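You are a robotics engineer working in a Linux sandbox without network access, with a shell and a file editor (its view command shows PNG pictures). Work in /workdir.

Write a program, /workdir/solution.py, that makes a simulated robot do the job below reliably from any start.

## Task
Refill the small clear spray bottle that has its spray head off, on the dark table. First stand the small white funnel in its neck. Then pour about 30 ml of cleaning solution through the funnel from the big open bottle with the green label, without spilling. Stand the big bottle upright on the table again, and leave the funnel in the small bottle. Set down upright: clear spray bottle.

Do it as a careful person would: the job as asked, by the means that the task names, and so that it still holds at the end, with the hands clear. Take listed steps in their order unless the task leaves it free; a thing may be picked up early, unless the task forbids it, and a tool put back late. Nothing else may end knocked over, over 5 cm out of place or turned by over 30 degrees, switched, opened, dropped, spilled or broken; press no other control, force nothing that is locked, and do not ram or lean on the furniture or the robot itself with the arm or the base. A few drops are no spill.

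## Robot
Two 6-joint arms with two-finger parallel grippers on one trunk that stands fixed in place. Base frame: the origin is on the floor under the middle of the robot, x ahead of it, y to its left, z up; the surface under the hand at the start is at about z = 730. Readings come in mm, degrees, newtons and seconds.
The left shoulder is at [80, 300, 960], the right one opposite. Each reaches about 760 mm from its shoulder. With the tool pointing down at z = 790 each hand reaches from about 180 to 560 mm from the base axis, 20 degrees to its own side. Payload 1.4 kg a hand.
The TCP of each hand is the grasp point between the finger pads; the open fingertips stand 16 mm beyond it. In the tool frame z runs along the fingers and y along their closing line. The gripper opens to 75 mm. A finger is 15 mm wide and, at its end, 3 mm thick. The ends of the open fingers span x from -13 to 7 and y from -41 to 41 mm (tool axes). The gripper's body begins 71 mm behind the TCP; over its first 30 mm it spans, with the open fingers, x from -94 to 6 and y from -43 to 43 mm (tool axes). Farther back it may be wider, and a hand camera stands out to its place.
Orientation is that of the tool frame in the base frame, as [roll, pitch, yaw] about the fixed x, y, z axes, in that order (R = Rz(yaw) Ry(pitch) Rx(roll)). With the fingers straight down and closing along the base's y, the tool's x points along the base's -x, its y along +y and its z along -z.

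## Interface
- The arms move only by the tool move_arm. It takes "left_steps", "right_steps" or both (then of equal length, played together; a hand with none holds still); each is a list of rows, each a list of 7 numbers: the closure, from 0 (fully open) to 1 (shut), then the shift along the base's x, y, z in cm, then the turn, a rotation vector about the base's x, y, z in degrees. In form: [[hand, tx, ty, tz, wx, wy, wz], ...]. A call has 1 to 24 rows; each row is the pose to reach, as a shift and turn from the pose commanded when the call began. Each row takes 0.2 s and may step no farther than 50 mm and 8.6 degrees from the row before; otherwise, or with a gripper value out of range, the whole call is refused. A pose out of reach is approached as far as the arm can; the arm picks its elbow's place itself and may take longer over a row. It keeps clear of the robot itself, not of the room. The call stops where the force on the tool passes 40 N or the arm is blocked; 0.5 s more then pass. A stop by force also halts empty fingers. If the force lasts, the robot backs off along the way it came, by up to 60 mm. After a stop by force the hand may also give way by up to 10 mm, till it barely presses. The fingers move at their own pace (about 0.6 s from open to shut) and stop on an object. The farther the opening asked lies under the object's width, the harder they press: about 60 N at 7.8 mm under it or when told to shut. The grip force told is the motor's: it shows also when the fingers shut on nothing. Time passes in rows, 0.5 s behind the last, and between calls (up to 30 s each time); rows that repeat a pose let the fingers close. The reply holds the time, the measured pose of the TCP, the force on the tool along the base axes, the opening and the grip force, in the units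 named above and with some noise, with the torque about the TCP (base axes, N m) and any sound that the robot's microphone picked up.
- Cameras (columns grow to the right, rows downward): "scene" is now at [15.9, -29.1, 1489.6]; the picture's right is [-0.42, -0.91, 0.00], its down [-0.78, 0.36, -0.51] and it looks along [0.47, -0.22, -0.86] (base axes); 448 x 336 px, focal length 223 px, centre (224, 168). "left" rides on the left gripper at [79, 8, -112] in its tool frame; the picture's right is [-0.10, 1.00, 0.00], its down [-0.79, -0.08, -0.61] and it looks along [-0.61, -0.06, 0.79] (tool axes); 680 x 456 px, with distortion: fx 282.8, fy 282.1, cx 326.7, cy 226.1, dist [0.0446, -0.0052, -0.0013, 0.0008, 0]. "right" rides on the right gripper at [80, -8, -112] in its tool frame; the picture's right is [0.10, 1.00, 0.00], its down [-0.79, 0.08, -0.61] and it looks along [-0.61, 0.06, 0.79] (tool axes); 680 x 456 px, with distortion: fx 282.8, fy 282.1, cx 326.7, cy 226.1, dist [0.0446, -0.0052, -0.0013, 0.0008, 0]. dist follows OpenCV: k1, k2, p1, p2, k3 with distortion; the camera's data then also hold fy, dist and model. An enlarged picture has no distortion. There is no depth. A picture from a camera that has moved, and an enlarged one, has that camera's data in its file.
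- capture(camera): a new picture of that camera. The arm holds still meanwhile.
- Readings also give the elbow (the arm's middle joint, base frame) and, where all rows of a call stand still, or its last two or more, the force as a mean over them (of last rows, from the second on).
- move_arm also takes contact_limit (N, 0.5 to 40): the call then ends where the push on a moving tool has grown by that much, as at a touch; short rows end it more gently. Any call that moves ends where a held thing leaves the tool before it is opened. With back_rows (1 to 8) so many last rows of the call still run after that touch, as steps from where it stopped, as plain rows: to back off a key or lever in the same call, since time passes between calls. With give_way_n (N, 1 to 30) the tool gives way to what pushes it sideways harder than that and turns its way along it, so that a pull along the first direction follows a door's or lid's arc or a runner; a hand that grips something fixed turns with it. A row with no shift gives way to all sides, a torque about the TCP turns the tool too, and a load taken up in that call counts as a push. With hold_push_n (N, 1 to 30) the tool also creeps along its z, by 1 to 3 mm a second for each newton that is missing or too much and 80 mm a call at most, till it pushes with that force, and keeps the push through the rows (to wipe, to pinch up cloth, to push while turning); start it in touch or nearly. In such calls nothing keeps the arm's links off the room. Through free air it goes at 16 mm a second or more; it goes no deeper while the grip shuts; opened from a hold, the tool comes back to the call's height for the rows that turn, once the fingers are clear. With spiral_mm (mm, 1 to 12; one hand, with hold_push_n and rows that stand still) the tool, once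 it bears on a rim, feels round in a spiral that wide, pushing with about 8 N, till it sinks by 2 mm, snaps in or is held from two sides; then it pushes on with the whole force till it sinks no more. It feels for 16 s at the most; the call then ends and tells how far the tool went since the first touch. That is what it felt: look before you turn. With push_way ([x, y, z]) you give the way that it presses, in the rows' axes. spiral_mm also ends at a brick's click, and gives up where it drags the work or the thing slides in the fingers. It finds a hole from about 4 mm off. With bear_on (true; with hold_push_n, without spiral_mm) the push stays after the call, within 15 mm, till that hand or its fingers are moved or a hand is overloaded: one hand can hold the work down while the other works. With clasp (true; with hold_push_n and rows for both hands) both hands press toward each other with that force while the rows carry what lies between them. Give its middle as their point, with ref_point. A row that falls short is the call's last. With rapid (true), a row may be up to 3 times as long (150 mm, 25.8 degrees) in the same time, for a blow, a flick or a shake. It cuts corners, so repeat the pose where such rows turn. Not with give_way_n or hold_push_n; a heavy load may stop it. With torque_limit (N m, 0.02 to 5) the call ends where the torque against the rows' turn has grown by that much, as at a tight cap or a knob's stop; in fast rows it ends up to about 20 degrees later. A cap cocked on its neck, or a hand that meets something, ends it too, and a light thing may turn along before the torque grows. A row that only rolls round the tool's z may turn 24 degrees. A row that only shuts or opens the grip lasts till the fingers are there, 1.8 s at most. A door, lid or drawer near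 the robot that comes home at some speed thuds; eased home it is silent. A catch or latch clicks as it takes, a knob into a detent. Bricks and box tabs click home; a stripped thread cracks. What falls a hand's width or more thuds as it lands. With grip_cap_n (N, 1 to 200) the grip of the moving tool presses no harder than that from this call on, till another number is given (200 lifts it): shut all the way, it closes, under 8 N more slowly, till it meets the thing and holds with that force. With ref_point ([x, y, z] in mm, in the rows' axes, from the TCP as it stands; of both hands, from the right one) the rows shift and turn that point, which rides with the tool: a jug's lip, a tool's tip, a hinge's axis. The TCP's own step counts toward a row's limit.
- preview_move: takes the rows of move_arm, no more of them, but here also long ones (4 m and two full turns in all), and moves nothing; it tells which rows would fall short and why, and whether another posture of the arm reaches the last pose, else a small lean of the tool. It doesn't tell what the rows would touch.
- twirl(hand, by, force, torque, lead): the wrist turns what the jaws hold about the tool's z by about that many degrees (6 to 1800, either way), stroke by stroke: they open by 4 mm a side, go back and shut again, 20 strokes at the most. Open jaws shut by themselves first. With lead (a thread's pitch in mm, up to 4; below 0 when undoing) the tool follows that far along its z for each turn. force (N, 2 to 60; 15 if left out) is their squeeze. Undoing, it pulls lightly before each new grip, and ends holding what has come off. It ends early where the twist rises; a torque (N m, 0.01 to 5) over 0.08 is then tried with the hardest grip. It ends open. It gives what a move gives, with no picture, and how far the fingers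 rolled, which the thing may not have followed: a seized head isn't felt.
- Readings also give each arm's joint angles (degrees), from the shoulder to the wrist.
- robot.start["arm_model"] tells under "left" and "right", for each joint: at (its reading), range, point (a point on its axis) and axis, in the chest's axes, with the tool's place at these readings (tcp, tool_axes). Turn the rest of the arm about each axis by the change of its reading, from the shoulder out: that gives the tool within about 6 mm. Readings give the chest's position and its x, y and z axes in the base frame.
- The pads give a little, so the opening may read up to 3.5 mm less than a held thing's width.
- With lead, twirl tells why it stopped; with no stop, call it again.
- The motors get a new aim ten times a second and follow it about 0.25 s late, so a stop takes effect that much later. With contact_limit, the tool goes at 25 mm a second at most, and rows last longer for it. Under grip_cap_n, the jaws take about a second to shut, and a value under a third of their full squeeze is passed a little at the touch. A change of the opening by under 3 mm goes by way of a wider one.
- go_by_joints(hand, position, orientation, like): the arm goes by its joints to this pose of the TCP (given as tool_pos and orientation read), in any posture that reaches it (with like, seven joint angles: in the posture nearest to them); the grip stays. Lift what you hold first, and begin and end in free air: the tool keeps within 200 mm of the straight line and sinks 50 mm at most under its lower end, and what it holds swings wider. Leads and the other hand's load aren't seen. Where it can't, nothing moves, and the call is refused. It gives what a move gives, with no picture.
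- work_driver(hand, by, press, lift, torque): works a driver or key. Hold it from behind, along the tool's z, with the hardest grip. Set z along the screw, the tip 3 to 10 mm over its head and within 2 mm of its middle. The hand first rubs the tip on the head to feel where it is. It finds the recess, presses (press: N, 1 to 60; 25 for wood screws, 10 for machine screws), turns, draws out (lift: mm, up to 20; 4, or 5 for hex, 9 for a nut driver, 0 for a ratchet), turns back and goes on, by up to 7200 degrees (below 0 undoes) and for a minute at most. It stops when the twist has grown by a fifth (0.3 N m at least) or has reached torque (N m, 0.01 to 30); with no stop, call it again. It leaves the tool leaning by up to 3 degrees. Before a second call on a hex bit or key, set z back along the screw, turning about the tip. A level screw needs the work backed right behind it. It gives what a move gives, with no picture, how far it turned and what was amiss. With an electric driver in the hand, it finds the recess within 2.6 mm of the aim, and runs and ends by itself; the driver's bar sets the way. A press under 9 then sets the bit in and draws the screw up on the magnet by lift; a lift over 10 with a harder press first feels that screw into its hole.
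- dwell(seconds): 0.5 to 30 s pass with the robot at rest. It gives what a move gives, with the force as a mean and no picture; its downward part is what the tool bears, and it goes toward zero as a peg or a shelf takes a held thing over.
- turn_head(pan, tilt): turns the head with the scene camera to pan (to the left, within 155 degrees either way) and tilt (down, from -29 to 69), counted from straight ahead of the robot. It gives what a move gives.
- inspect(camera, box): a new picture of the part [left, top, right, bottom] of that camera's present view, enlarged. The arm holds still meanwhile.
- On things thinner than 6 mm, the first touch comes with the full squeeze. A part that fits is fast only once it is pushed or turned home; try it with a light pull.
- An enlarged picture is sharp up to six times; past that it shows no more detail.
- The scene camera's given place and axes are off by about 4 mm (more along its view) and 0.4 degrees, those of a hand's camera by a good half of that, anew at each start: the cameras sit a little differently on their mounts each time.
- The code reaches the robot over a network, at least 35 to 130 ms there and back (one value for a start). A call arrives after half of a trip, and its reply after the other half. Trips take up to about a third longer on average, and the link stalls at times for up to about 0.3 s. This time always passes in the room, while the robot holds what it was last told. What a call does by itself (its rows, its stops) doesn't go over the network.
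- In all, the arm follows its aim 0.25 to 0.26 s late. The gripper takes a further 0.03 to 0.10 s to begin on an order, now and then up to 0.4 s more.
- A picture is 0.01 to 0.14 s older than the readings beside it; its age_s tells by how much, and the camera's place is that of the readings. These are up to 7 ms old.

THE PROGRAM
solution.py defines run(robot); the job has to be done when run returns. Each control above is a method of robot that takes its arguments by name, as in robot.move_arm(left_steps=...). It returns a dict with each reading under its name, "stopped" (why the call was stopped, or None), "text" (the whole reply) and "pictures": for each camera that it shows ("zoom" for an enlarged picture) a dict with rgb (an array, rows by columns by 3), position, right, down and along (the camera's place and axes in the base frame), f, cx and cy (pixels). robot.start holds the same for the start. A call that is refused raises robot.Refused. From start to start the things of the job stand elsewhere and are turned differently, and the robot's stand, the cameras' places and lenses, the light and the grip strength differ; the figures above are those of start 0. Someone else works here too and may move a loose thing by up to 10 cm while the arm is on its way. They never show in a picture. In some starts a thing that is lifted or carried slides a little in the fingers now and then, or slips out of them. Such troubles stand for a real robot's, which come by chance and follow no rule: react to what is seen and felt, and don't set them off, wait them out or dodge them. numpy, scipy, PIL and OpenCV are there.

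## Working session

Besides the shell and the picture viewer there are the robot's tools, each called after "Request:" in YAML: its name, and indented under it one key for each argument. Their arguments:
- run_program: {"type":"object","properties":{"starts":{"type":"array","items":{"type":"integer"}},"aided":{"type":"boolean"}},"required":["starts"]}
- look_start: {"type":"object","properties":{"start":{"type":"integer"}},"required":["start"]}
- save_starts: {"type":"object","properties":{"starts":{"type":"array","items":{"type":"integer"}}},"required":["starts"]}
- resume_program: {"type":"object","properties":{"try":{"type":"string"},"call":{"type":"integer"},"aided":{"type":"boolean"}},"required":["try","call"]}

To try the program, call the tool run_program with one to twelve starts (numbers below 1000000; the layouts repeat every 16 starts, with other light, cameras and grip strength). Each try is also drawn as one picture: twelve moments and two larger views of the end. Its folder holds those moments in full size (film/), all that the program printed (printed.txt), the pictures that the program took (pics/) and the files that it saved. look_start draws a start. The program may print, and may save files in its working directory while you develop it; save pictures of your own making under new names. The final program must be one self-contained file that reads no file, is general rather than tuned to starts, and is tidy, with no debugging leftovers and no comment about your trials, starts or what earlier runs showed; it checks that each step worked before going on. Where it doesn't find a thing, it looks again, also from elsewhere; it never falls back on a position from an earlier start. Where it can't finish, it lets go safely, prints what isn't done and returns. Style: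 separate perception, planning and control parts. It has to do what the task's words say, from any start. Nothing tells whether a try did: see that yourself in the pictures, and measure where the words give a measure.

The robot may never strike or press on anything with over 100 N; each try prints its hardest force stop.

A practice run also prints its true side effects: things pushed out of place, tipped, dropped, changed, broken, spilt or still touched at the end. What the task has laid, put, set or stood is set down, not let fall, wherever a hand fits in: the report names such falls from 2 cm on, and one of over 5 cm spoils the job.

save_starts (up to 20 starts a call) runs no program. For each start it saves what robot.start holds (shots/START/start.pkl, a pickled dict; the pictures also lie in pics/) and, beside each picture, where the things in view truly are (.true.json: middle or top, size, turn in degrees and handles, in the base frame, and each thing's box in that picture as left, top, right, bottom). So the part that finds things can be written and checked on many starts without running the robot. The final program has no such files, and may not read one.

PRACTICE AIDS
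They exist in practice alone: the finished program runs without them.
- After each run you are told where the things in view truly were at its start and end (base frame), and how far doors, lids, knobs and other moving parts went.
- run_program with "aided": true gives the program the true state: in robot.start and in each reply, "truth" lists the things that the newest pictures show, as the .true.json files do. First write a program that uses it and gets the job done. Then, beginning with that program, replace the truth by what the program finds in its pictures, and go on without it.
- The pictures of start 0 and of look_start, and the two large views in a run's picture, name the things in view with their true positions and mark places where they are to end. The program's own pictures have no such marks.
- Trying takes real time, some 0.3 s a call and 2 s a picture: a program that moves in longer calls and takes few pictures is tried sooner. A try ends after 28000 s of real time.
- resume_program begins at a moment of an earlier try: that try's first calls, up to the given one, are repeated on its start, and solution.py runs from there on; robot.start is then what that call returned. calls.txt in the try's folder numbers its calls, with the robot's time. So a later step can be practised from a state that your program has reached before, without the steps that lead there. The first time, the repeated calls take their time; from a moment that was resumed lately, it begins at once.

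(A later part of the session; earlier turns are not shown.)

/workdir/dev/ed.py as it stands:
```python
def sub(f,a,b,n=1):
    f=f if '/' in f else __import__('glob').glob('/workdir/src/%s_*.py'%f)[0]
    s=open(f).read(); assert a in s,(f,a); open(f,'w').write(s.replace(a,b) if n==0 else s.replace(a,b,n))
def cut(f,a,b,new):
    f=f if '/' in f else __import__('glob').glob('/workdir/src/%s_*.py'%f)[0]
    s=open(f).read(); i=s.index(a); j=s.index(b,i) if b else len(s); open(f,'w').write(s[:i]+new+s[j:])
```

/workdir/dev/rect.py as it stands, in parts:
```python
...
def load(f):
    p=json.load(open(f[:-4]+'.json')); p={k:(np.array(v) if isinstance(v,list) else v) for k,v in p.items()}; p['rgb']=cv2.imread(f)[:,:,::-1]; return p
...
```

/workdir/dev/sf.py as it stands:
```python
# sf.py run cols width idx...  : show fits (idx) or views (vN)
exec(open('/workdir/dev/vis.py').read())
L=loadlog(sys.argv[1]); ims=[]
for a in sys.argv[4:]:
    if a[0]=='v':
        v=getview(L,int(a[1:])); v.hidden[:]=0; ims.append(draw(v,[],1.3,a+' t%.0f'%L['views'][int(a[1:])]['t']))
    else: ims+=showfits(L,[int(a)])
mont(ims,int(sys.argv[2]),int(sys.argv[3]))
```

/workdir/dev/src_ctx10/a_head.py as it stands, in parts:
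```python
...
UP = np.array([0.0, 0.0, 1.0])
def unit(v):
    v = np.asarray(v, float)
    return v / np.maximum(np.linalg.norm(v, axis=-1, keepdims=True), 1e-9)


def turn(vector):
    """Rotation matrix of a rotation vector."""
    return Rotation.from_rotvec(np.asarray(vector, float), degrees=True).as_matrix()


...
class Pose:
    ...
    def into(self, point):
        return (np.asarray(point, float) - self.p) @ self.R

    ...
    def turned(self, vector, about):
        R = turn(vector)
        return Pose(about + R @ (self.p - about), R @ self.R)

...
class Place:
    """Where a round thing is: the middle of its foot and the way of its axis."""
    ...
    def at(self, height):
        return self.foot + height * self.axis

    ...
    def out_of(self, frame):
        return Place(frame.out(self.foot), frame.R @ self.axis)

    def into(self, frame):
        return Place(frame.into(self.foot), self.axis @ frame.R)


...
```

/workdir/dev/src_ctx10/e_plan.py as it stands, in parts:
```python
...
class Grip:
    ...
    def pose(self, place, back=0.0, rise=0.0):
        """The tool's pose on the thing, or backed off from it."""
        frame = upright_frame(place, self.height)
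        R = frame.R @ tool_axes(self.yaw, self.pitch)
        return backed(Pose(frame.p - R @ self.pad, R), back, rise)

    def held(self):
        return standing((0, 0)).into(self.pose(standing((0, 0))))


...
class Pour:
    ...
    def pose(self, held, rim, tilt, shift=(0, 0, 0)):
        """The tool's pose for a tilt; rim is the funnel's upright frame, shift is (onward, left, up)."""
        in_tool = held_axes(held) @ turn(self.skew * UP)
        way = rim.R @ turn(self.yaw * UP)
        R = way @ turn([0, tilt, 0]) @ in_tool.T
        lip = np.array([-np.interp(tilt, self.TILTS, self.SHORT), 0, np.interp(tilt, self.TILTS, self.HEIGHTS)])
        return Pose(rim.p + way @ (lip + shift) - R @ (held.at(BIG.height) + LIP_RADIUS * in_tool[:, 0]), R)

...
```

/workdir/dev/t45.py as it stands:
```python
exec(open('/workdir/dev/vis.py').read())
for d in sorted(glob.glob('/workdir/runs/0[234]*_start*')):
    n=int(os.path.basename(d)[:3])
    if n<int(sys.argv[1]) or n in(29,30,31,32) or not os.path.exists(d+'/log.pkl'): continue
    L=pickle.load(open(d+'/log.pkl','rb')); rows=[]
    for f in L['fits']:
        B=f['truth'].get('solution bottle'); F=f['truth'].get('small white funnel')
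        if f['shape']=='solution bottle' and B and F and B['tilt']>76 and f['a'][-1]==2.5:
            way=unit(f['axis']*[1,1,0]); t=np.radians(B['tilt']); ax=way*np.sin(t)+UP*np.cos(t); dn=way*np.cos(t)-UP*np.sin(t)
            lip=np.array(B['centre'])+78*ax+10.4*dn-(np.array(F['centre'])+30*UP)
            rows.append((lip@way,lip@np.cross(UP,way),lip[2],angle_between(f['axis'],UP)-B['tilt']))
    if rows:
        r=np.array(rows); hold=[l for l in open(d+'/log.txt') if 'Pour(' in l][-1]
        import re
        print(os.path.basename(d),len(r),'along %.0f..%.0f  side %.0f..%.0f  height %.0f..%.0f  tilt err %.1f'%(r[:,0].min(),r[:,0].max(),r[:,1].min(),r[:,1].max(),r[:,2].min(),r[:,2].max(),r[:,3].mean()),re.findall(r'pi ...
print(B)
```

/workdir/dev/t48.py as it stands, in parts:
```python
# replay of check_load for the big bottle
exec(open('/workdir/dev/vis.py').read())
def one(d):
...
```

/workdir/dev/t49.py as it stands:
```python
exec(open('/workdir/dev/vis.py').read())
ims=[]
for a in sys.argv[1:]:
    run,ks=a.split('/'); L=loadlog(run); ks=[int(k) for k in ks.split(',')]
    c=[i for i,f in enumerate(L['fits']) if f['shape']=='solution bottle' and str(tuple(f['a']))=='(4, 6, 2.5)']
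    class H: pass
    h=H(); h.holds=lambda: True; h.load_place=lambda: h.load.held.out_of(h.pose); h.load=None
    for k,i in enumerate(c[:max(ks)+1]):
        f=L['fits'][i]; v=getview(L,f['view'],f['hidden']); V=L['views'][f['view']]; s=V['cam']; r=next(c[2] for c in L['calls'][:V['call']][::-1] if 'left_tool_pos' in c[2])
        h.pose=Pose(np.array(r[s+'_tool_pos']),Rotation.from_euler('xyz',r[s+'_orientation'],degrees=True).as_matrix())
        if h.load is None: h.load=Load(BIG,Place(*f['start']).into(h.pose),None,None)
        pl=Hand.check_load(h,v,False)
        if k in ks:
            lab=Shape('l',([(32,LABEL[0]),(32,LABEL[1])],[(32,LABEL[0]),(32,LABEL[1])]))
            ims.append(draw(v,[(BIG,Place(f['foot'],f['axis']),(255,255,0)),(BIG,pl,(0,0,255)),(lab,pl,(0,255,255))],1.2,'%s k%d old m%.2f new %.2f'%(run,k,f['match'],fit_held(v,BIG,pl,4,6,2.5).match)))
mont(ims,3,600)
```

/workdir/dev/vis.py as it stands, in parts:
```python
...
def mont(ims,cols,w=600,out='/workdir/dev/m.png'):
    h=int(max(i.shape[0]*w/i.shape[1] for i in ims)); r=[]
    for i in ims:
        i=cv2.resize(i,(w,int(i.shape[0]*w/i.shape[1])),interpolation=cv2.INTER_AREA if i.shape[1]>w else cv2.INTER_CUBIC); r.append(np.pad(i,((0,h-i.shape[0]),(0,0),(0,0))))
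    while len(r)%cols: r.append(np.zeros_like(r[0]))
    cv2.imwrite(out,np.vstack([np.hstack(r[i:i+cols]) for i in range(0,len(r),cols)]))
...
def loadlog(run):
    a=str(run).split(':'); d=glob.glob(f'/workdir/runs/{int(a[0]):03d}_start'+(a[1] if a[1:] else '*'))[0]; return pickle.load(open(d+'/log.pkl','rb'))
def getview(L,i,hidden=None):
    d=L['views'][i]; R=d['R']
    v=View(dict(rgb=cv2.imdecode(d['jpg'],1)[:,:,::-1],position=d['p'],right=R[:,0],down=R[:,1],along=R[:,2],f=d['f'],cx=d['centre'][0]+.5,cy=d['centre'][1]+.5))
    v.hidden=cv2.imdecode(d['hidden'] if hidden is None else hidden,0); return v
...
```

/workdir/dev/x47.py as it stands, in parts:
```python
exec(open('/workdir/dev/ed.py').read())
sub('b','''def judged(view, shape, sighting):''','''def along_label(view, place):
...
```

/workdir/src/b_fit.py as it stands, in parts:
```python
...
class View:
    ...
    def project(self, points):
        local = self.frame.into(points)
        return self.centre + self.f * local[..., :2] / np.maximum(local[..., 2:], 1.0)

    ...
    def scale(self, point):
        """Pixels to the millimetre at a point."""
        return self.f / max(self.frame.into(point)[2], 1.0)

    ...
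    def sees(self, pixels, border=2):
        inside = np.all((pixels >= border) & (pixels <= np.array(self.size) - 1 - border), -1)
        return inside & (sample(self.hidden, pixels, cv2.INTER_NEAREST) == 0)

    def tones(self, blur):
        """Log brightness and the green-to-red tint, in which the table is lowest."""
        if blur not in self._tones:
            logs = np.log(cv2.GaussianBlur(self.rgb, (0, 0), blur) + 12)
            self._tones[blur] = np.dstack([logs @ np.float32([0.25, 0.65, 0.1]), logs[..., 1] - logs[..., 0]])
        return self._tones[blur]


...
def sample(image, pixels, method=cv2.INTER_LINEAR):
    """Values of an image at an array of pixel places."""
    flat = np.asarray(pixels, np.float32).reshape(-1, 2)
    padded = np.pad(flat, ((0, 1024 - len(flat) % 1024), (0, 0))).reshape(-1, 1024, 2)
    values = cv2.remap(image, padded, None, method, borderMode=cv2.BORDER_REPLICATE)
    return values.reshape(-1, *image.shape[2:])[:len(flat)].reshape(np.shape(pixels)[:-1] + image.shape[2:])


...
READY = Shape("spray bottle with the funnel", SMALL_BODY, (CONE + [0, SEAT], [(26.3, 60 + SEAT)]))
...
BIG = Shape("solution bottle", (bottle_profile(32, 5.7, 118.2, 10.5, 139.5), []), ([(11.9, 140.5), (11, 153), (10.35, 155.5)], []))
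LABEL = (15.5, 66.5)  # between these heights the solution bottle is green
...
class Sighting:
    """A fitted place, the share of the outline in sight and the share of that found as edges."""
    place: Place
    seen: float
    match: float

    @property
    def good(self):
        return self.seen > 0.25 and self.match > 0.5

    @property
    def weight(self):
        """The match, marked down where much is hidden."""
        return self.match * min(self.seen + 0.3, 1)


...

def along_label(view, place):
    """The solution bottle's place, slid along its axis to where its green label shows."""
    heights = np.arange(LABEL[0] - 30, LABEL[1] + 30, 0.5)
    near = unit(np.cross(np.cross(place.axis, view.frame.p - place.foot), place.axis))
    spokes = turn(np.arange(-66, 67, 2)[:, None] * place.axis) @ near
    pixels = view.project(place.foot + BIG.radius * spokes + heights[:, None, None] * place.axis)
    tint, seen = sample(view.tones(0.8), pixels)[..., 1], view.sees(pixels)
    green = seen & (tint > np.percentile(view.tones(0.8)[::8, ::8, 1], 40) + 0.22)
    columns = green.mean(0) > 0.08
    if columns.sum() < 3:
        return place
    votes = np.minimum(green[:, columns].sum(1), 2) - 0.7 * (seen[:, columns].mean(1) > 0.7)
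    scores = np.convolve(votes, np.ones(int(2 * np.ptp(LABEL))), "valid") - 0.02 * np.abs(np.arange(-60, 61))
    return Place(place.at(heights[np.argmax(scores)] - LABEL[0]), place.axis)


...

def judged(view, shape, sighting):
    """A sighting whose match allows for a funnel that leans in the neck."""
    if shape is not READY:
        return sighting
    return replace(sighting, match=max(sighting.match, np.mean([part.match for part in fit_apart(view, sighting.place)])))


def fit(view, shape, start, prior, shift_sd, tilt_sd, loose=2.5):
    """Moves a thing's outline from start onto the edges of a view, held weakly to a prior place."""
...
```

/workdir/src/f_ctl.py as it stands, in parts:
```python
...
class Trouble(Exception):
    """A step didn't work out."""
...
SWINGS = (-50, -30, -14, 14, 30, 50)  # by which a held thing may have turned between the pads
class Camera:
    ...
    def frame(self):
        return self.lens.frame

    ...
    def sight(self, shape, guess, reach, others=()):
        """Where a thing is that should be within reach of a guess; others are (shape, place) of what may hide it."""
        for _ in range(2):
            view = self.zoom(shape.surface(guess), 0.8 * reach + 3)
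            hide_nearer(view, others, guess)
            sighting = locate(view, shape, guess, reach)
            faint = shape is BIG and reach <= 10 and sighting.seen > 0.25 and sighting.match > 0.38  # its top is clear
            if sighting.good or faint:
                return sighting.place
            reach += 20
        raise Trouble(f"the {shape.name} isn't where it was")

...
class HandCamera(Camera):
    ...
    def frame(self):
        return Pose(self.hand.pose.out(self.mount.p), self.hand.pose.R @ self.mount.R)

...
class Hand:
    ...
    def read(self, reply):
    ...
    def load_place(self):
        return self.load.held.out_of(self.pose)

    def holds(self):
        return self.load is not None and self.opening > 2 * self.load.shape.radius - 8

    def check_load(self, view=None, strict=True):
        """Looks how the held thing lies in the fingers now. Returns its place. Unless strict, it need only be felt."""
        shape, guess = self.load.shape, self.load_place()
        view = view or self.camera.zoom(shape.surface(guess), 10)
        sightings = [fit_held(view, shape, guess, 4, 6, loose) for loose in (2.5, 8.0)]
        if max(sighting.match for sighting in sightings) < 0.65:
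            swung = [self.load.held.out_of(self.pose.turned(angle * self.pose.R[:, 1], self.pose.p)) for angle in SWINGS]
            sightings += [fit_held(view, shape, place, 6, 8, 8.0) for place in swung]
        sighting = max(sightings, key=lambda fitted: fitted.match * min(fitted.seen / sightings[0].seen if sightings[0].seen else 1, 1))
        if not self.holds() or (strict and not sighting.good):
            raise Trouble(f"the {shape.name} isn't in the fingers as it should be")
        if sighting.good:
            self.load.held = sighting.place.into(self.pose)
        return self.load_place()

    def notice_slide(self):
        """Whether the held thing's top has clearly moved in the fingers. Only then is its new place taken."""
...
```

View /workdir/dev/m.png

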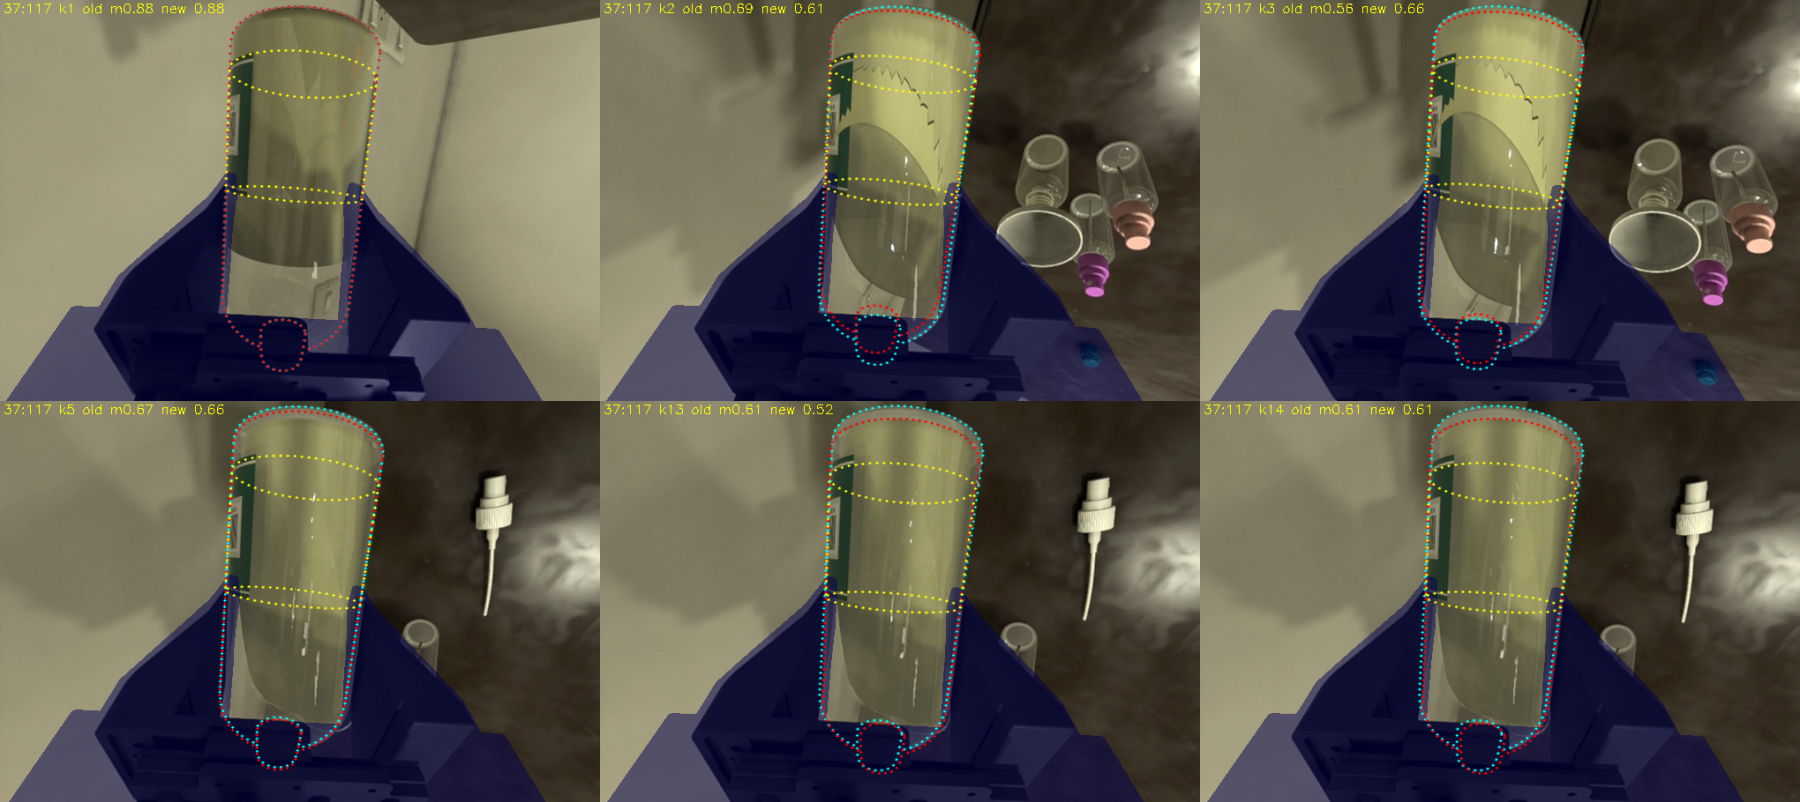

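```bash
cd /workdir && cat > dev/x48.py <<'EOF'
exec(open('/workdir/dev/ed.py').read())
cut('b','def along_label(view, place):','def judged(','''def label_slide(view, place):
    """How far along its axis the solution bottle's green label shows from where a place has it."""
    heights = np.arange(LABEL[0] - 30, LABEL[1] + 30, 0.5)
    near = unit(np.cross(np.cross(place.axis, view.frame.p - place.foot), place.axis))
    spokes = turn(np.arange(-66, 67, 2)[:, None] * place.axis) @ near
    pixels = view.project(place.foot + BIG.radius * spokes + heights[:, None, None] * place.axis)
    tint, seen = view.tones(0.8)[..., 1], view.sees(pixels)
    green = seen & (sample(tint, pixels) > np.percentile(tint[::8, ::8], 40) + 0.16)
    columns = green.mean(0) > 0.08
    if columns.sum() < 3:
        return 0.0
    votes = np.minimum(green[:, columns].sum(1), 2) - 0.7 * (seen[:, columns].mean(1) > 0.7)
    slides = np.arange(-30, 30.1, 0.5)
    return slides[np.argmax(np.convolve(votes, np.ones(int(2 * np.ptp(LABEL))), "valid") - 0.04 * np.abs(slides))]


def fit_held(view, shape, guess, shift_sd, tilt_sd, loose):
    """A sighting of a thing in the fingers. There the solution bottle's ends may not show, but its label does."""
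    sighting = fit(view, shape, guess, guess, shift_sd, tilt_sd, loose)
    slide = label_slide(view, sighting.place) if shape is BIG else 0.0
    if abs(slide) <= 3:
        return sighting
    place = Place(sighting.place.at(slide), sighting.place.axis)
    return fit(view, shape, place, place, 2, tilt_sd, 2.0)


''')
sub('b','''    @property
    def weight(self):''','''    def will_do(self, shape):
        """Good enough for a thing whose place is nearly known; the solution bottle's clear top hardly shows."""
        return self.seen > 0.25 and self.match > (0.38 if shape is BIG else 0.5)

    @property
    def weight(self):''')
sub('f','''            faint = shape is BIG and reach <= 10 and sighting.seen > 0.25 and sighting.match > 0.38  # its top is clear
            if sighting.good or faint:''','''            if sighting.good or (reach <= 10 and sighting.will_do(shape)):''')
cut('f','        sightings = [fit_held(view, shape, guess, 4','        return self.load_place()\n\n    def notice','''        sightings = [fit_held(view, shape, guess, 4, 6, loose) for loose in (2.5, 8.0, 1.0)]
        if max(sighting.match for sighting in sightings) < 0.65:
            swung = [self.load.held.out_of(self.pose.turned(angle * self.pose.R[:, 1], self.pose.p)) for angle in SWINGS]
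            sightings += [fit_held(view, shape, place, 6, 8, 8.0) for place in swung]
        sighting = likeliest_hold(sightings, guess, self.pose.p)
        if not self.holds() or (strict and not sighting.will_do(shape)):
            raise Trouble(f"the {shape.name} isn't in the fingers as it should be")
        if sighting.will_do(shape):
            self.load.held = sighting.place.into(self.pose)
''')
sub('b','def judged(','''def likeliest_hold(sightings, before, pads):
    """The best of some sightings of a held thing, which turns between the pads sooner than it shifts across them."""
    def score(sighting):
        shift = sighting.place.at((pads - before.foot) @ before.axis) - before.foot
        in_sight = min(sighting.seen / max(sightings[0].seen, 1e-3), 1)
        return sighting.match * in_sight - 0.025 * np.linalg.norm(np.cross(shift, before.axis))

    return max(sightings, key=score)


def judged(''')
EOF
python3 dev/x48.py; export OMP_NUM_THREADS=1 OPENBLAS_NUM_THREADS=1; time python3 dev/t48.py '03[3-7]_start*' | cut -c1-250
```

```text
033_start80 n22 tilterr 0.8
  new 0:0/-1/-0 1:1/-3/-1 2:-0/-9/-6 5:-0/-8/-5 7:-0/-9/-5 8:-0/-8/-5 9:-0/-9/-6 10:-0/-8/-5 13:-0/-9/-5 14:-0/-8/-5 18:-0/-9/-5 19:-0/-8/-5 20:-0/-9/-6 21:-0/-7/-5
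  old 0:0/0/-0 1:0/-1/-0 2:1/-3/-1 3:-0/-9/-6 6:-0/-8/-5 21:-0/-9/-5
033_start84 n29 tilterr 0.4
  new 0:-1/-4/-2 1:-2/-4/-2 2:-1/-4/-3 3:-1/-5/-3 4:-2/-8/-8 5:-3/-12/-11 7:28/-20/-13 8:31/-19/-12 9:30/-20/-12 11:31/-18/-11 12:31/-17/-11 16:30/-17/-11 24:30/-18/-11 27:29/-21/-13 28:30/-21/-12
  old 0:0/0/0 1:-1/-4/-2 2:-2/-5/-3 3:-1/-4/-3 4:-1/-5/-3 5:-2/-8/-8 6:-1/-9/-10 7:31/-12/-9 8:31/-18/-11 9:31/-18/-12 10:30/-20/-12 12:31/-18/-11 28:30/-21/-13
033_start87 n19 tilterr -0.2
  new 0:-0/-6/-3 1:-1/-6/-3 2:-0/-7/-3 3:-0/-6/-3 5:-0/-5/-3 7:-1/-6/-3 8:-0/-5/-3 17:-1/-6/-3 18:-0/-6/-3
  old 0:0/0/0 1:-0/-6/-3 2:-1/-6/-3 3:-0/-6/-3 18:-1/-6/-3
033_start90 n24 tilterr 0.8
  new 0:1/-7/-3 1:1/-6/-3 2:1/-5/-2 3:1/-6/-2 4:1/-5/-2 7:1/-4/-2 9:1/-4/-1 11:1/-3/-1 13:1/-4/-1 15:1/-4/-2 17:1/-5/-2 21:1/-4/-2 22:1/-8/-3
  old 0:0/0/-0 1:1/-7/-3 3:1/-5/-2 4:1/-6/-2 5:1/-5/-2 23:1/-8/-3
033_start94 n24 tilterr 3.6
  new 0:1/-3/-1 1:1/-2/-1 3:1/1/1 5:1/2/1 19:1/-5/-3 20:0/-8/-5 21:0/-9/-5 22:-7/-9/-6
  old 0:0/0/0 1:1/-3/-1 2:1/-2/-1 3:1/1/0 4:1/1/1 5:1/3/2 20:1/-5/-3 21:0/-8/-5 23:-4/-9/-6
033_start95 n23 tilterr 2.7
  new 0:0/3/3 1:0/2/2 2:-0/-1/1 3:-0/-6/-3 4:-0/-6/-4 7:-0/-5/-3 8:-0/-6/-4 9:-0/-7/-5 10:-1/-9/-7 13:-1/-9/-8 14:-1/-10/-8 21:-2/-9/-9
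  old 0:0/0/0 1:0/0/-0 2:0/-1/-2 3:1/0/-0 4:-1/-9/-6 5:-2/-11/-7 22:-2/-9/-9
034_start85 n39 tilterr 0.5
  new 0:0/-2/-1 1:1/-3/-1 2:1/-2/-1 3:1/-4/-2 4:1/1/1 5:1/-1/0 6:1/-0/0 7:1/-1/0 8:1/-1/-0 9:1/-1/0 10:1/-1/-0 13:-0/-11/-8 14:0/-9/-7 15:-1/-15/-10 16:-1/-12/-9 17:-0/-12/-8 18:-0/-13/-9 19:-1/-15/-10 20:-1/-16/-10 21:-1/-16/-11 22:-1/-16/-10 24:-1/
  old 0:0/0/0 1:0/-2/-1 2:1/-3/-1 3:-1/2/0 5:1/5/3 12:1/-1/-0 13:1/-1/0 14:0/-11/-8 15:-0/-12/-8 16:-1/-15/-10 17:-1/-13/-9 38:-0/-14/-9
034_start94 n24 tilterr 3.0
  new 0:1/-3/-1 1:1/-8/-4 2:-2/-5/-3 3:-2/-6/-3 5:-1/-3/-2 6:-1/-3/-1 8:-1/-3/-2 9:-1/-4/-2 13:-1/-5/-2 17:-1/-4/-2 18:-1/-5/-2 22:-2/-10/-5 23:-6/-8/-4
  old 0:0/0/0 1:1/-3/-1 2:1/-8/-4 3:-2/-5/-3 4:-2/-6/-3 5:-2/-5/-3 6:-1/-3/-1 23:-2/-10/-5
035_start102 n21 tilterr -2.3
  new 0:0/3/2 2:1/-2/0 6:2/-2/0 11:2/-2/-0 13:2/-3/-0 14:2/-2/-0 15:2/-3/-0 17:2/-2/-0 18:2/-2/0 19:0/1/1 20:1/2/1
  old 0:0/0/-0 1:-0/3/2 2:0/2/2 3:1/-2/0 20:0/1/1
035_start105 n21 tilterr -2.5
  new 0:0/-3/-1 1:0/-6/-2 2:0/-12/-6 4:-1/-8/-6 6:-2/-8/-6 10:-2/-9/-6 11:-2/-6/-5 12:-2/-5/-4 19:-1/-12/-7 20:-1/-13/-7
  old 0:0/0/-0 1:0/-3/-1 2:0/-6/-2 3:-1/-5/-4 4:-1/-4/-4 5:-1/-8/-5 20:-1/-12/-7
035_start107 n49 tilterr 0.1
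  new 0:-2/-3/1 1:-3/-9/-2 2:-3/-8/-1 3:-3/-9/-1 4:-3/-8/-1 5:-4/-15/-8 6:-4/-15/-9 8:-4/-16/-9 13:-4/-17/-9 15:-5/-18/-10 16:-4/-17/-10 17:-4/-17/-9 20:-4/-16/-9 21:-18/-22/-17 22:-17/-21/-17 23:-18/-22/-17 29:-18/-23/-18 30:-18/-22/-17 38:-18/-23/-
  old 0:0/0/-0 1:-2/-4/0 2:-3/-9/-2 3:-4/-11/-3 4:-4/-12/-4 5:-4/-12/-3 6:-4/-15/-9 22:-7/-24/-17 23:-6/-25/-17 26:-6/-24/-17 28:-6/-25/-17 29:-5/-24/-16 30:-6/-24/-16 31:-5/-24/-16 33:-6/-24/-16 34:-5/-24/-16 35:-6/-25/-17 40:-6/-24/-17 41:-6/-25/-1
035_start108 n28 tilterr 2.5
  new 0:0/2/1 1:-2/-1/-1 3:-1/-1/-1 4:-0/-3/-4 5:-0/-2/-3 6:-0/0/-2 7:-0/-0/-2 8:-0/-1/-3 12:-0/0/-2 14:-0/-1/-3 20:-0/-4/-4 21:-0/-5/-4 22:-0/-5/-5 24:-0/-5/-4 25:-0/-5/-5 26:-4/-8/-7 27:-4/-8/-8
  old 0:0/0/0 1:0/2/1 2:-2/-1/-1 3:-4/1/-0 4:-5/-1/-1 5:-7/-3/-4 10:-3/-5/-5 11:-2/-6/-4 27:-4/-8/-7
035_start111 n22 tilterr 2.4
  new 0:1/1/1 1:1/3/1 2:-0/-3/-2 3:-0/-4/-2 4:-0/-3/-2 10:-0/-2/-1 13:-0/-3/-2 14:-0/-2/-1 18:0/-2/-1 19:-0/-2/-1 20:1/2/0
  old 0:0/0/0 1:1/1/1 2:1/3/1 3:-0/-3/-2 4:-0/-4/-2 5:-0/-3/-2 21:1/2/0
035_start97 n22 tilterr 2.4
  new 0:0/-2/-0 1:0/-1/0 2:-0/-1/0 3:0/-1/0 4:-1/-5/-4 10:-0/-4/-3 16:-0/-3/-3 17:-0/-4/-3 19:-0/-3/-3 20:1/-4/-5 21:-0/-5/-6
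  old 0:0/0/0 1:-0/-2/-1 2:0/-1/-0 3:-0/-1/0 5:-1/-5/-4 21:-0/-4/-4
035_start98 n23 tilterr -1.3
  new 0:-0/-2/-1 1:0/-4/-2 2:0/-3/-2 3:0/-2/-1 4:0/-3/-1 5:-0/-4/-3 6:-1/-4/-3 11:-0/-4/-3 14:-0/-3/-3 15:-1/-3/-3 16:-1/-4/-3 17:-0/-3/-3 18:-1/-4/-3 19:-0/-3/-3 21:0/-2/-2 22:-0/-7/-4
  old 0:0/0/0 1:-0/-4/-2 2:0/-4/-2 3:1/-2/-1 4:0/-3/-1 6:-0/-4/-3 22:0/-2/-2
035_start99 n21 tilterr 0.0
  new 0:0/-2/-1 1:1/-2/-1 7:0/-2/-1 10:0/-3/-1 12:0/-2/-1 13:0/-3/-1
  old 0:0/0/-0 1:0/-2/-1 2:1/-3/-1 3:1/-2/-1 20:0/-3/-1
036_start116 n23 tilterr 0.2
  new 0:-2/-3/-1 1:-1/-2/-1 2:-0/-3/-2 3:-2/-3/-2 7:-1/-3/-2 9:-1/-2/-1 12:-2/-3/-1 13:-2/-3/-2 14:-1/-3/-1 15:-2/-3/-2 16:-1/-2/-1 19:-2/-3/-1 20:-3/-3/-2 21:-2/-3/-1 22:-2/-3/-2
  old 0:0/0/0 1:-2/-3/-2 2:-1/-2/-1 3:-1/-3/-2 4:-2/-3/-2 5:-1/-2/-1 21:-2/-4/-2 22:-1/-2/-1
036_start123 n22 tilterr -0.6
  new 0:-1/-2/-1 1:-1/-0/1 2:-4/-18/-17 3:-6/-22/-22 4:-6/-23/-23 19:-6/-22/-24 20:-16/-26/-31 21:-28/-25/-35
  old 0:0/0/0 1:-0/-0/-0 2:-1/-0/1 3:-4/-18/-17 4:-6/-22/-22 5:-6/-23/-23 20:-7/-25/-25 21:-11/-31/-32
037_start117 n35 tilterr 0.0
  new 0:0/-1/-0 1:1/-2/-1 2:1/-3/-1 4:1/1/1 5:0/0/0 6:0/-0/0 7:0/-0/-0 11:0/-1/-0 12:0/-0/-0 13:0/-1/-0 21:1/-1/-0 22:0/-0/-0 32:1/-0/0 33:1/-1/-0 34:0/-2/-1
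  old 0:0/0/0 1:0/-1/-0 2:1/-2/-1 3:0/-0/-1 4:-0/-1/-2 6:-0/2/0 9:-1/6/2 10:-1/3/1 21:-0/-1/-1 22:0/-0/-0 33:1/0/0 34:1/-1/-0
037_start124 n36 tilterr 0.9
  new 0:0/4/2 1:-0/6/2 2:0/5/2 3:0/5/3 4:0/9/5 5:0/3/2 6:0/6/3 7:0/5/3 8:0/4/2 12:0/3/2 13:0/1/1 14:0/-2/-0 15:0/-2/-1 16:0/-1/0 17:0/-2/-0 21:0/-2/-1 22:0/-2/-0 23:0/-0/0 24:0/-1/0 25:0/0/1 26:0/-1/-0 27:0/-2/-0 29:0/-2/-1 30:0/-2/-0 33:1/-2/-0 34:-
  old 0:0/0/0 1:0/4/2 2:12/3/1 3:12/4/1 4:12/5/2 5:11/10/4 24:12/9/5 34:12/9/4 35:13/6/1
real	1m2.918s
user	1m52.531s
sys	0m2.233s
```

```bash
cd /workdir && python3 dev/t49.py 36:123/19,20,21 37:124/4 35:108/6 35:105/2; grep " held " runs/036_start123/log.txt | tail -4 | cut -c1-170
```

```text
537.3 #237 f1036 v89 held [14.1 -0.5 15.7] [-37.2   0.9 -43.5] s0.58 m0.73 open 61.7 38.3 | at [524.   -8.7 898.9] t81.9 B[526, -7, 894] t82
549.3 #244 f1038 v92 held [13.9 -0.1 16.5] [-35.7   0.7 -44.8] s0.61 m0.73 open 61.6 49.2 | at [581.5  -1.7 920.7] t55.0 B[583, -4, 914] t55
564.7 #248 f1046 v93 held [11.8 -0.2 18.3] [-29.2  -0.4 -49.3] s0.48 m0.30 open 61.5 49.7 | at [ 627.7 -274.   971.2] t7.8 B[628, -275, 952] t8
569.0 #250 f1054 v94 held [11.3  0.  18.1] [-27.7  -0.8 -50.2] s0.51 m0.45 open 61.5 48.8 | at [ 653.3 -286.1  856.5] t3.1 B[651, -284, 837] t2
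```

View /workdir/dev/m.png

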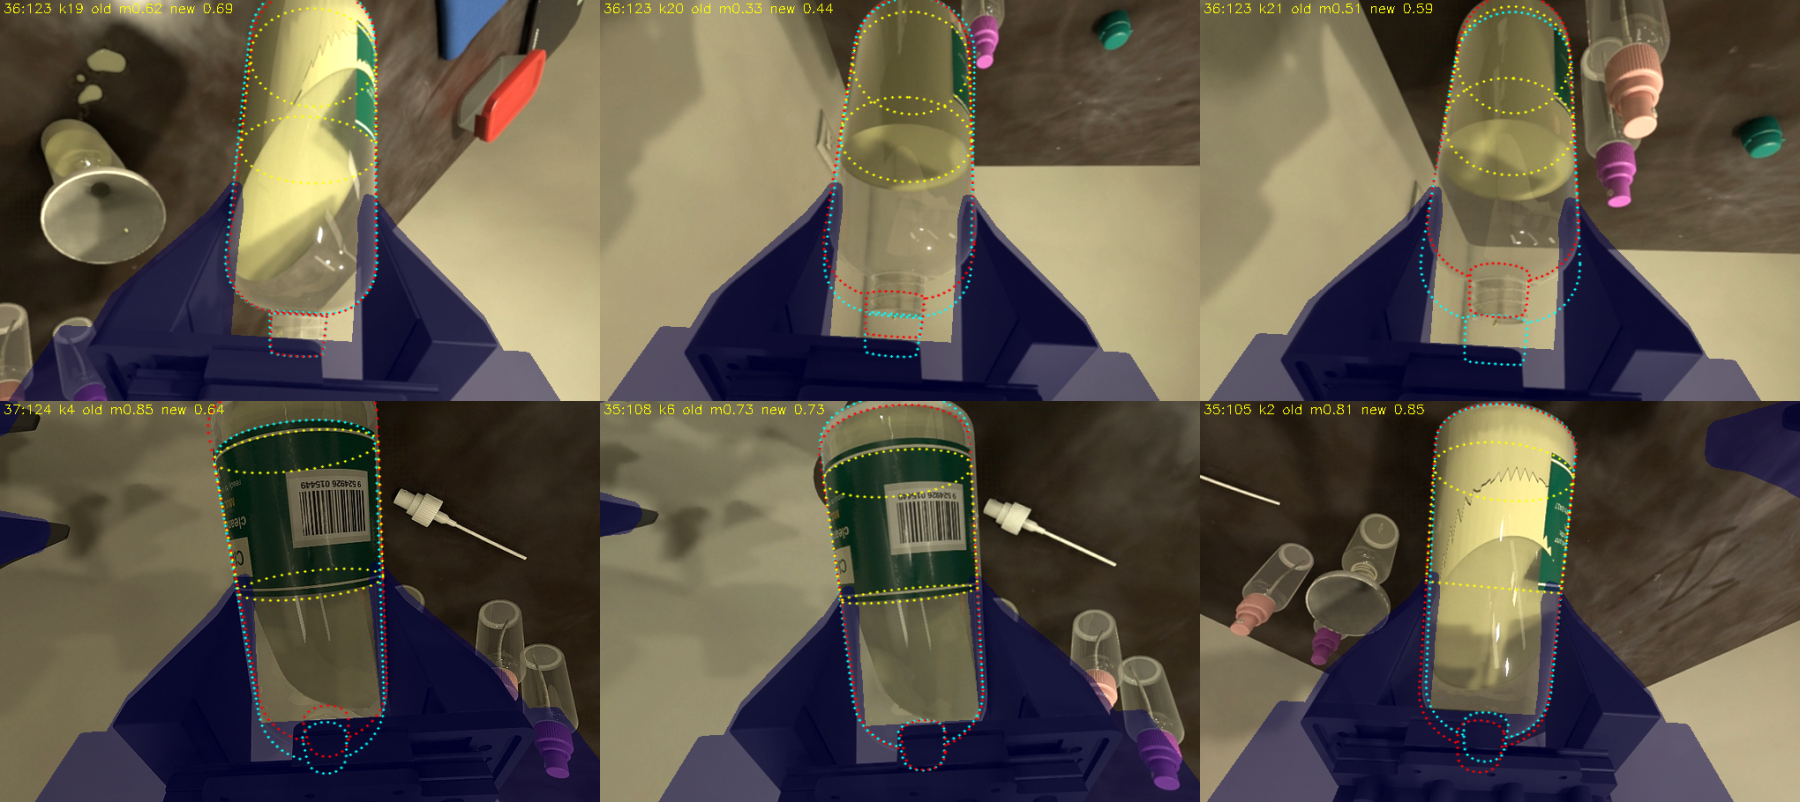

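```bash
cd /workdir && ls runs/036_start123 runs/036_start123/film; python3 dev/t45.py 33 | cut -c1-150; grep " level \| rim " runs/036_start123/log.txt | cut -c1-120
```

```text
runs/036_start123:
calls.txt
film
film.png
log.pkl
log.txt
pics
printed.txt
solution.py

runs/036_start123/film:
00_0s.png
01_47s.png
02_89s.png
03_130s.png
04_166s.png
05_226s.png
06_283s.png
07_332s.png
08_377s.png
09_461s.png
10_514s.png
11_591s.png
033_start80 9 along -15..-13  side -3..-1  height 26..32  tilt err 1.1 [('25', '78')] ['-28']
033_start84 8 along -9..-8  side 2..4  height 28..31  tilt err 0.7 [('25', '78')] ['-28']
033_start87 8 along -11..-9  side -1..-0  height 28..33  tilt err -0.1 [('25', '78')] ['-15']
033_start90 9 along -6..-0  side 3..6  height 24..30  tilt err 0.9 [('25', '78')] ['-28']
033_start94 9 along -12..-10  side -8..-4  height 26..36  tilt err 3.6 [('25', '78')] ['-28']
033_start95 9 along -13..-11  side -3..-1  height 28..33  tilt err 2.7 [('25', '100')] ['-15']
034_start85 8 along -6..-4  side 0..1  height 24..28  tilt err 0.3 [('25', '78')] ['-28']
034_start94 9 along -14..-12  side -5..-2  height 31..35  tilt err 3.0 [('25', '78')] ['-28']
035_start102 9 along -5..-3  side 1..3  height 28..32  tilt err -2.3 [('33', '74')] ['-15']
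035_start105 8 along -8..-6  side 3..5  height 39..43  tilt err -2.3 [('25', '78')] ['-15']
035_start107 9 along -8..-6  side -3..-0  height 31..35  tilt err -0.2 [('25', '100')] ['-45']
035_start108 8 along -5..-3  side -1..1  height 28..32  tilt err 1.1 [('25', '78')] ['28']
035_start111 9 along -12..-9  side -2..0  height 30..34  tilt err 2.7 [('25', '100')] ['-15']
035_start97 8 along -7..-5  side -0..1  height 28..33  tilt err 2.4 [('25', '100')] ['-15']
035_start98 8 along -1..1  side 0..2  height 30..35  tilt err -1.2 [('18', '88')] ['-28']
035_start99 9 along -8..-7  side -1..1  height 29..35  tilt err 0.0 [('25', '78')] ['28']
036_start116 8 along -8..-5  side 0..3  height 29..34  tilt err 0.3 [('18', '88')] ['-28']
036_start123 8 along -8..-4  side -1..2  height 34..36  tilt err -0.6 [('25', '100')] ['-45']
037_start117 12 along -6..-4  side 1..4  height 27..34  tilt err -1.2 [('25', '78')] ['28']
037_start124 17 along -22..-21  side -1..2  height 36..39  tilt err 5.2 [('25', '78')] ['28']
{'name': 'solution bottle', 'centre': [547.0, 300.0, 808.0], 'size': [64.0, 64.0, 156.0], 'yaw': -17.0, 'tilt': 0, 'foot_top_z': [730.0, 885.0]}
515.4 #194 f1001 v60 rim [567.3 -81.9 864.7] [-2.2 -0.9] F[564, -82, 828] t2 centre-rim [-43.   75.9  28.6]
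517.9 #199 f1010 v64 level 0.0 B[522, -7, 885] t71
519.4 #202 f1012 v66 level 0.0 B[524, -7, 887] t72
520.8 #205 f1014 v68 level 0.0 B[525, -6, 888] t73
522.3 #208 f1016 v70 level 0.0 B[523, -6, 885] t74
523.8 #211 f1018 v72 level 0.0 B[524, -6, 887] t75
525.4 #214 f1020 v74 level 0.0 B[524, -6, 887] t76
527.1 #217 f1022 v76 level 0.0 B[523, -6, 886] t77
528.6 #220 f1024 v78 level 0.0 B[525, -5, 887] t78
530.1 #223 f1026 v80 level -1.75 B[524, -7, 889] t79
531.7 #226 f1028 v82 level 1.25 B[524, -7, 889] t80
533.2 #229 f1030 v84 level 9.25 B[529, -5, 892] t81
534.7 #232 f1032 v86 level 16.5 B[525, -7, 892] t82
536.0 #235 f1034 v88 level 22.0 B[525, -7, 893] t82
537.3 #238 f1036 v90 level 26.5 B[526, -7, 894] t82
542.6 #241 f1036 v91 level 31.25 B[520, -8, 883] t75
```

```bash
cd /workdir && python3 dev/sf.py 36:123 4 460 v78 v80 v82 v84 v86 v88 v90 v91
```

```text
(no output)
```

View /workdir/dev/m.png

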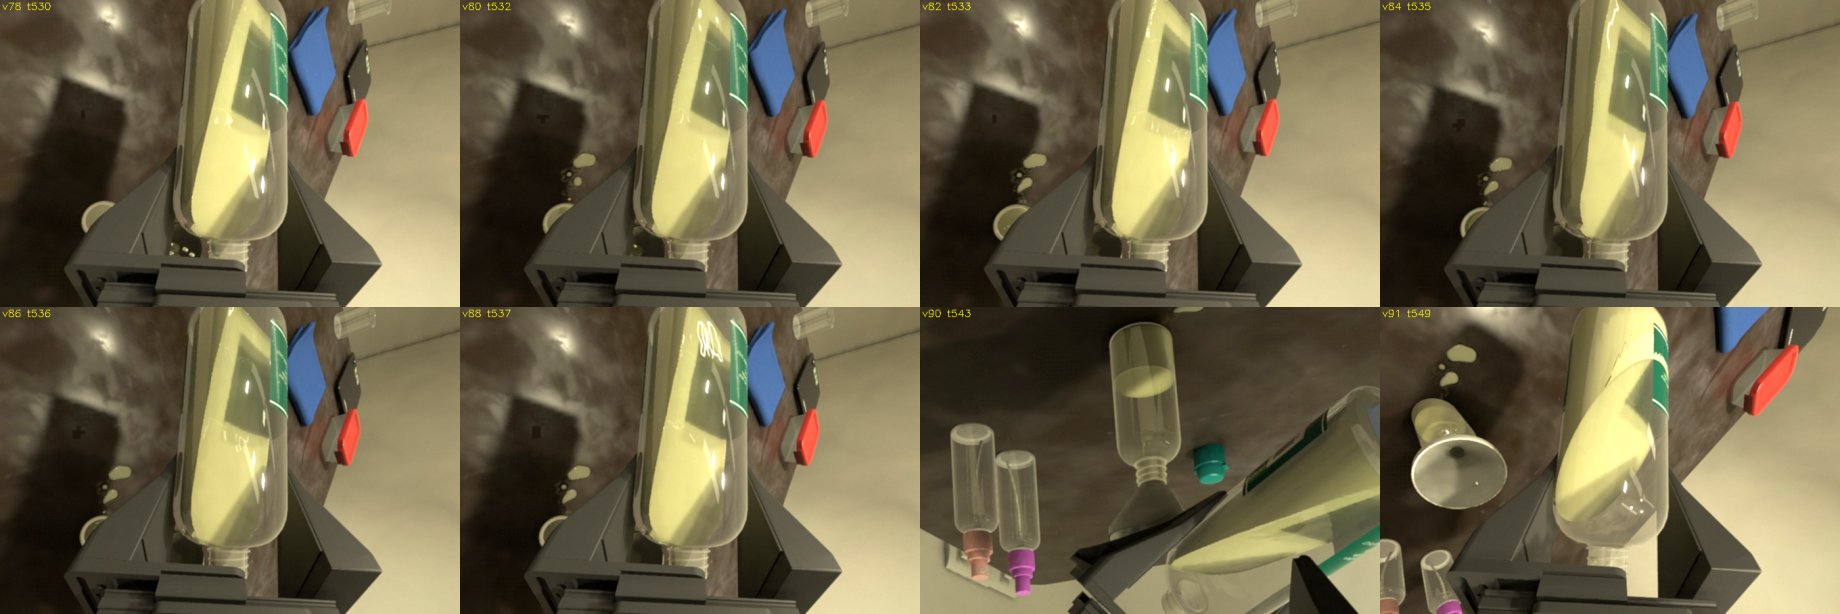

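```bash
cd /workdir && cat > dev/t50.py <<'EOF'
# table round the spray bottle after the pour (holder's look on the way back, or the head's last survey)
exec(open('/workdir/dev/vis.py').read())
ims=[]
for d in [d for a in sys.argv[1:] for d in sorted(glob.glob('/workdir/runs/'+a))]:
    if not os.path.exists(d+'/log.pkl'): continue
    L=pickle.load(open(d+'/log.pkl','rb'))
    if not any(' level ' in l for l in open(d+'/log.txt')): continue
    c=[f for f in L['fits'] if f['shape']==READY.name and L['views'][f['view']]['cam']=='scene' and f['match']>0.55]
    if not c: continue
    last=c[-1]['view']; f=max([f for f in c if f['view']==last],key=lambda f:f['match']); v=getview(L,last); v.hidden[:]=0
    u=v.project(f['foot']+20*UP).astype(int); r=int(95*v.scale(f['foot']))
    im=np.pad(np.clip(v.rgb[:,:,::-1]*1.5,0,255).astype('u1'),((r,r),(r,r),(0,0)))[u[1]:u[1]+2*r,u[0]:u[0]+2*r]
    im=cv2.resize(im,(360,360),interpolation=cv2.INTER_CUBIC); cv2.putText(im,os.path.basename(d),(3,20),0,0.7,(0,255,255),2); ims.append(im)
mont(ims,5,360)
EOF
python3 dev/t50.py '03[3-7]_start*'
```

```text
(no output)
```

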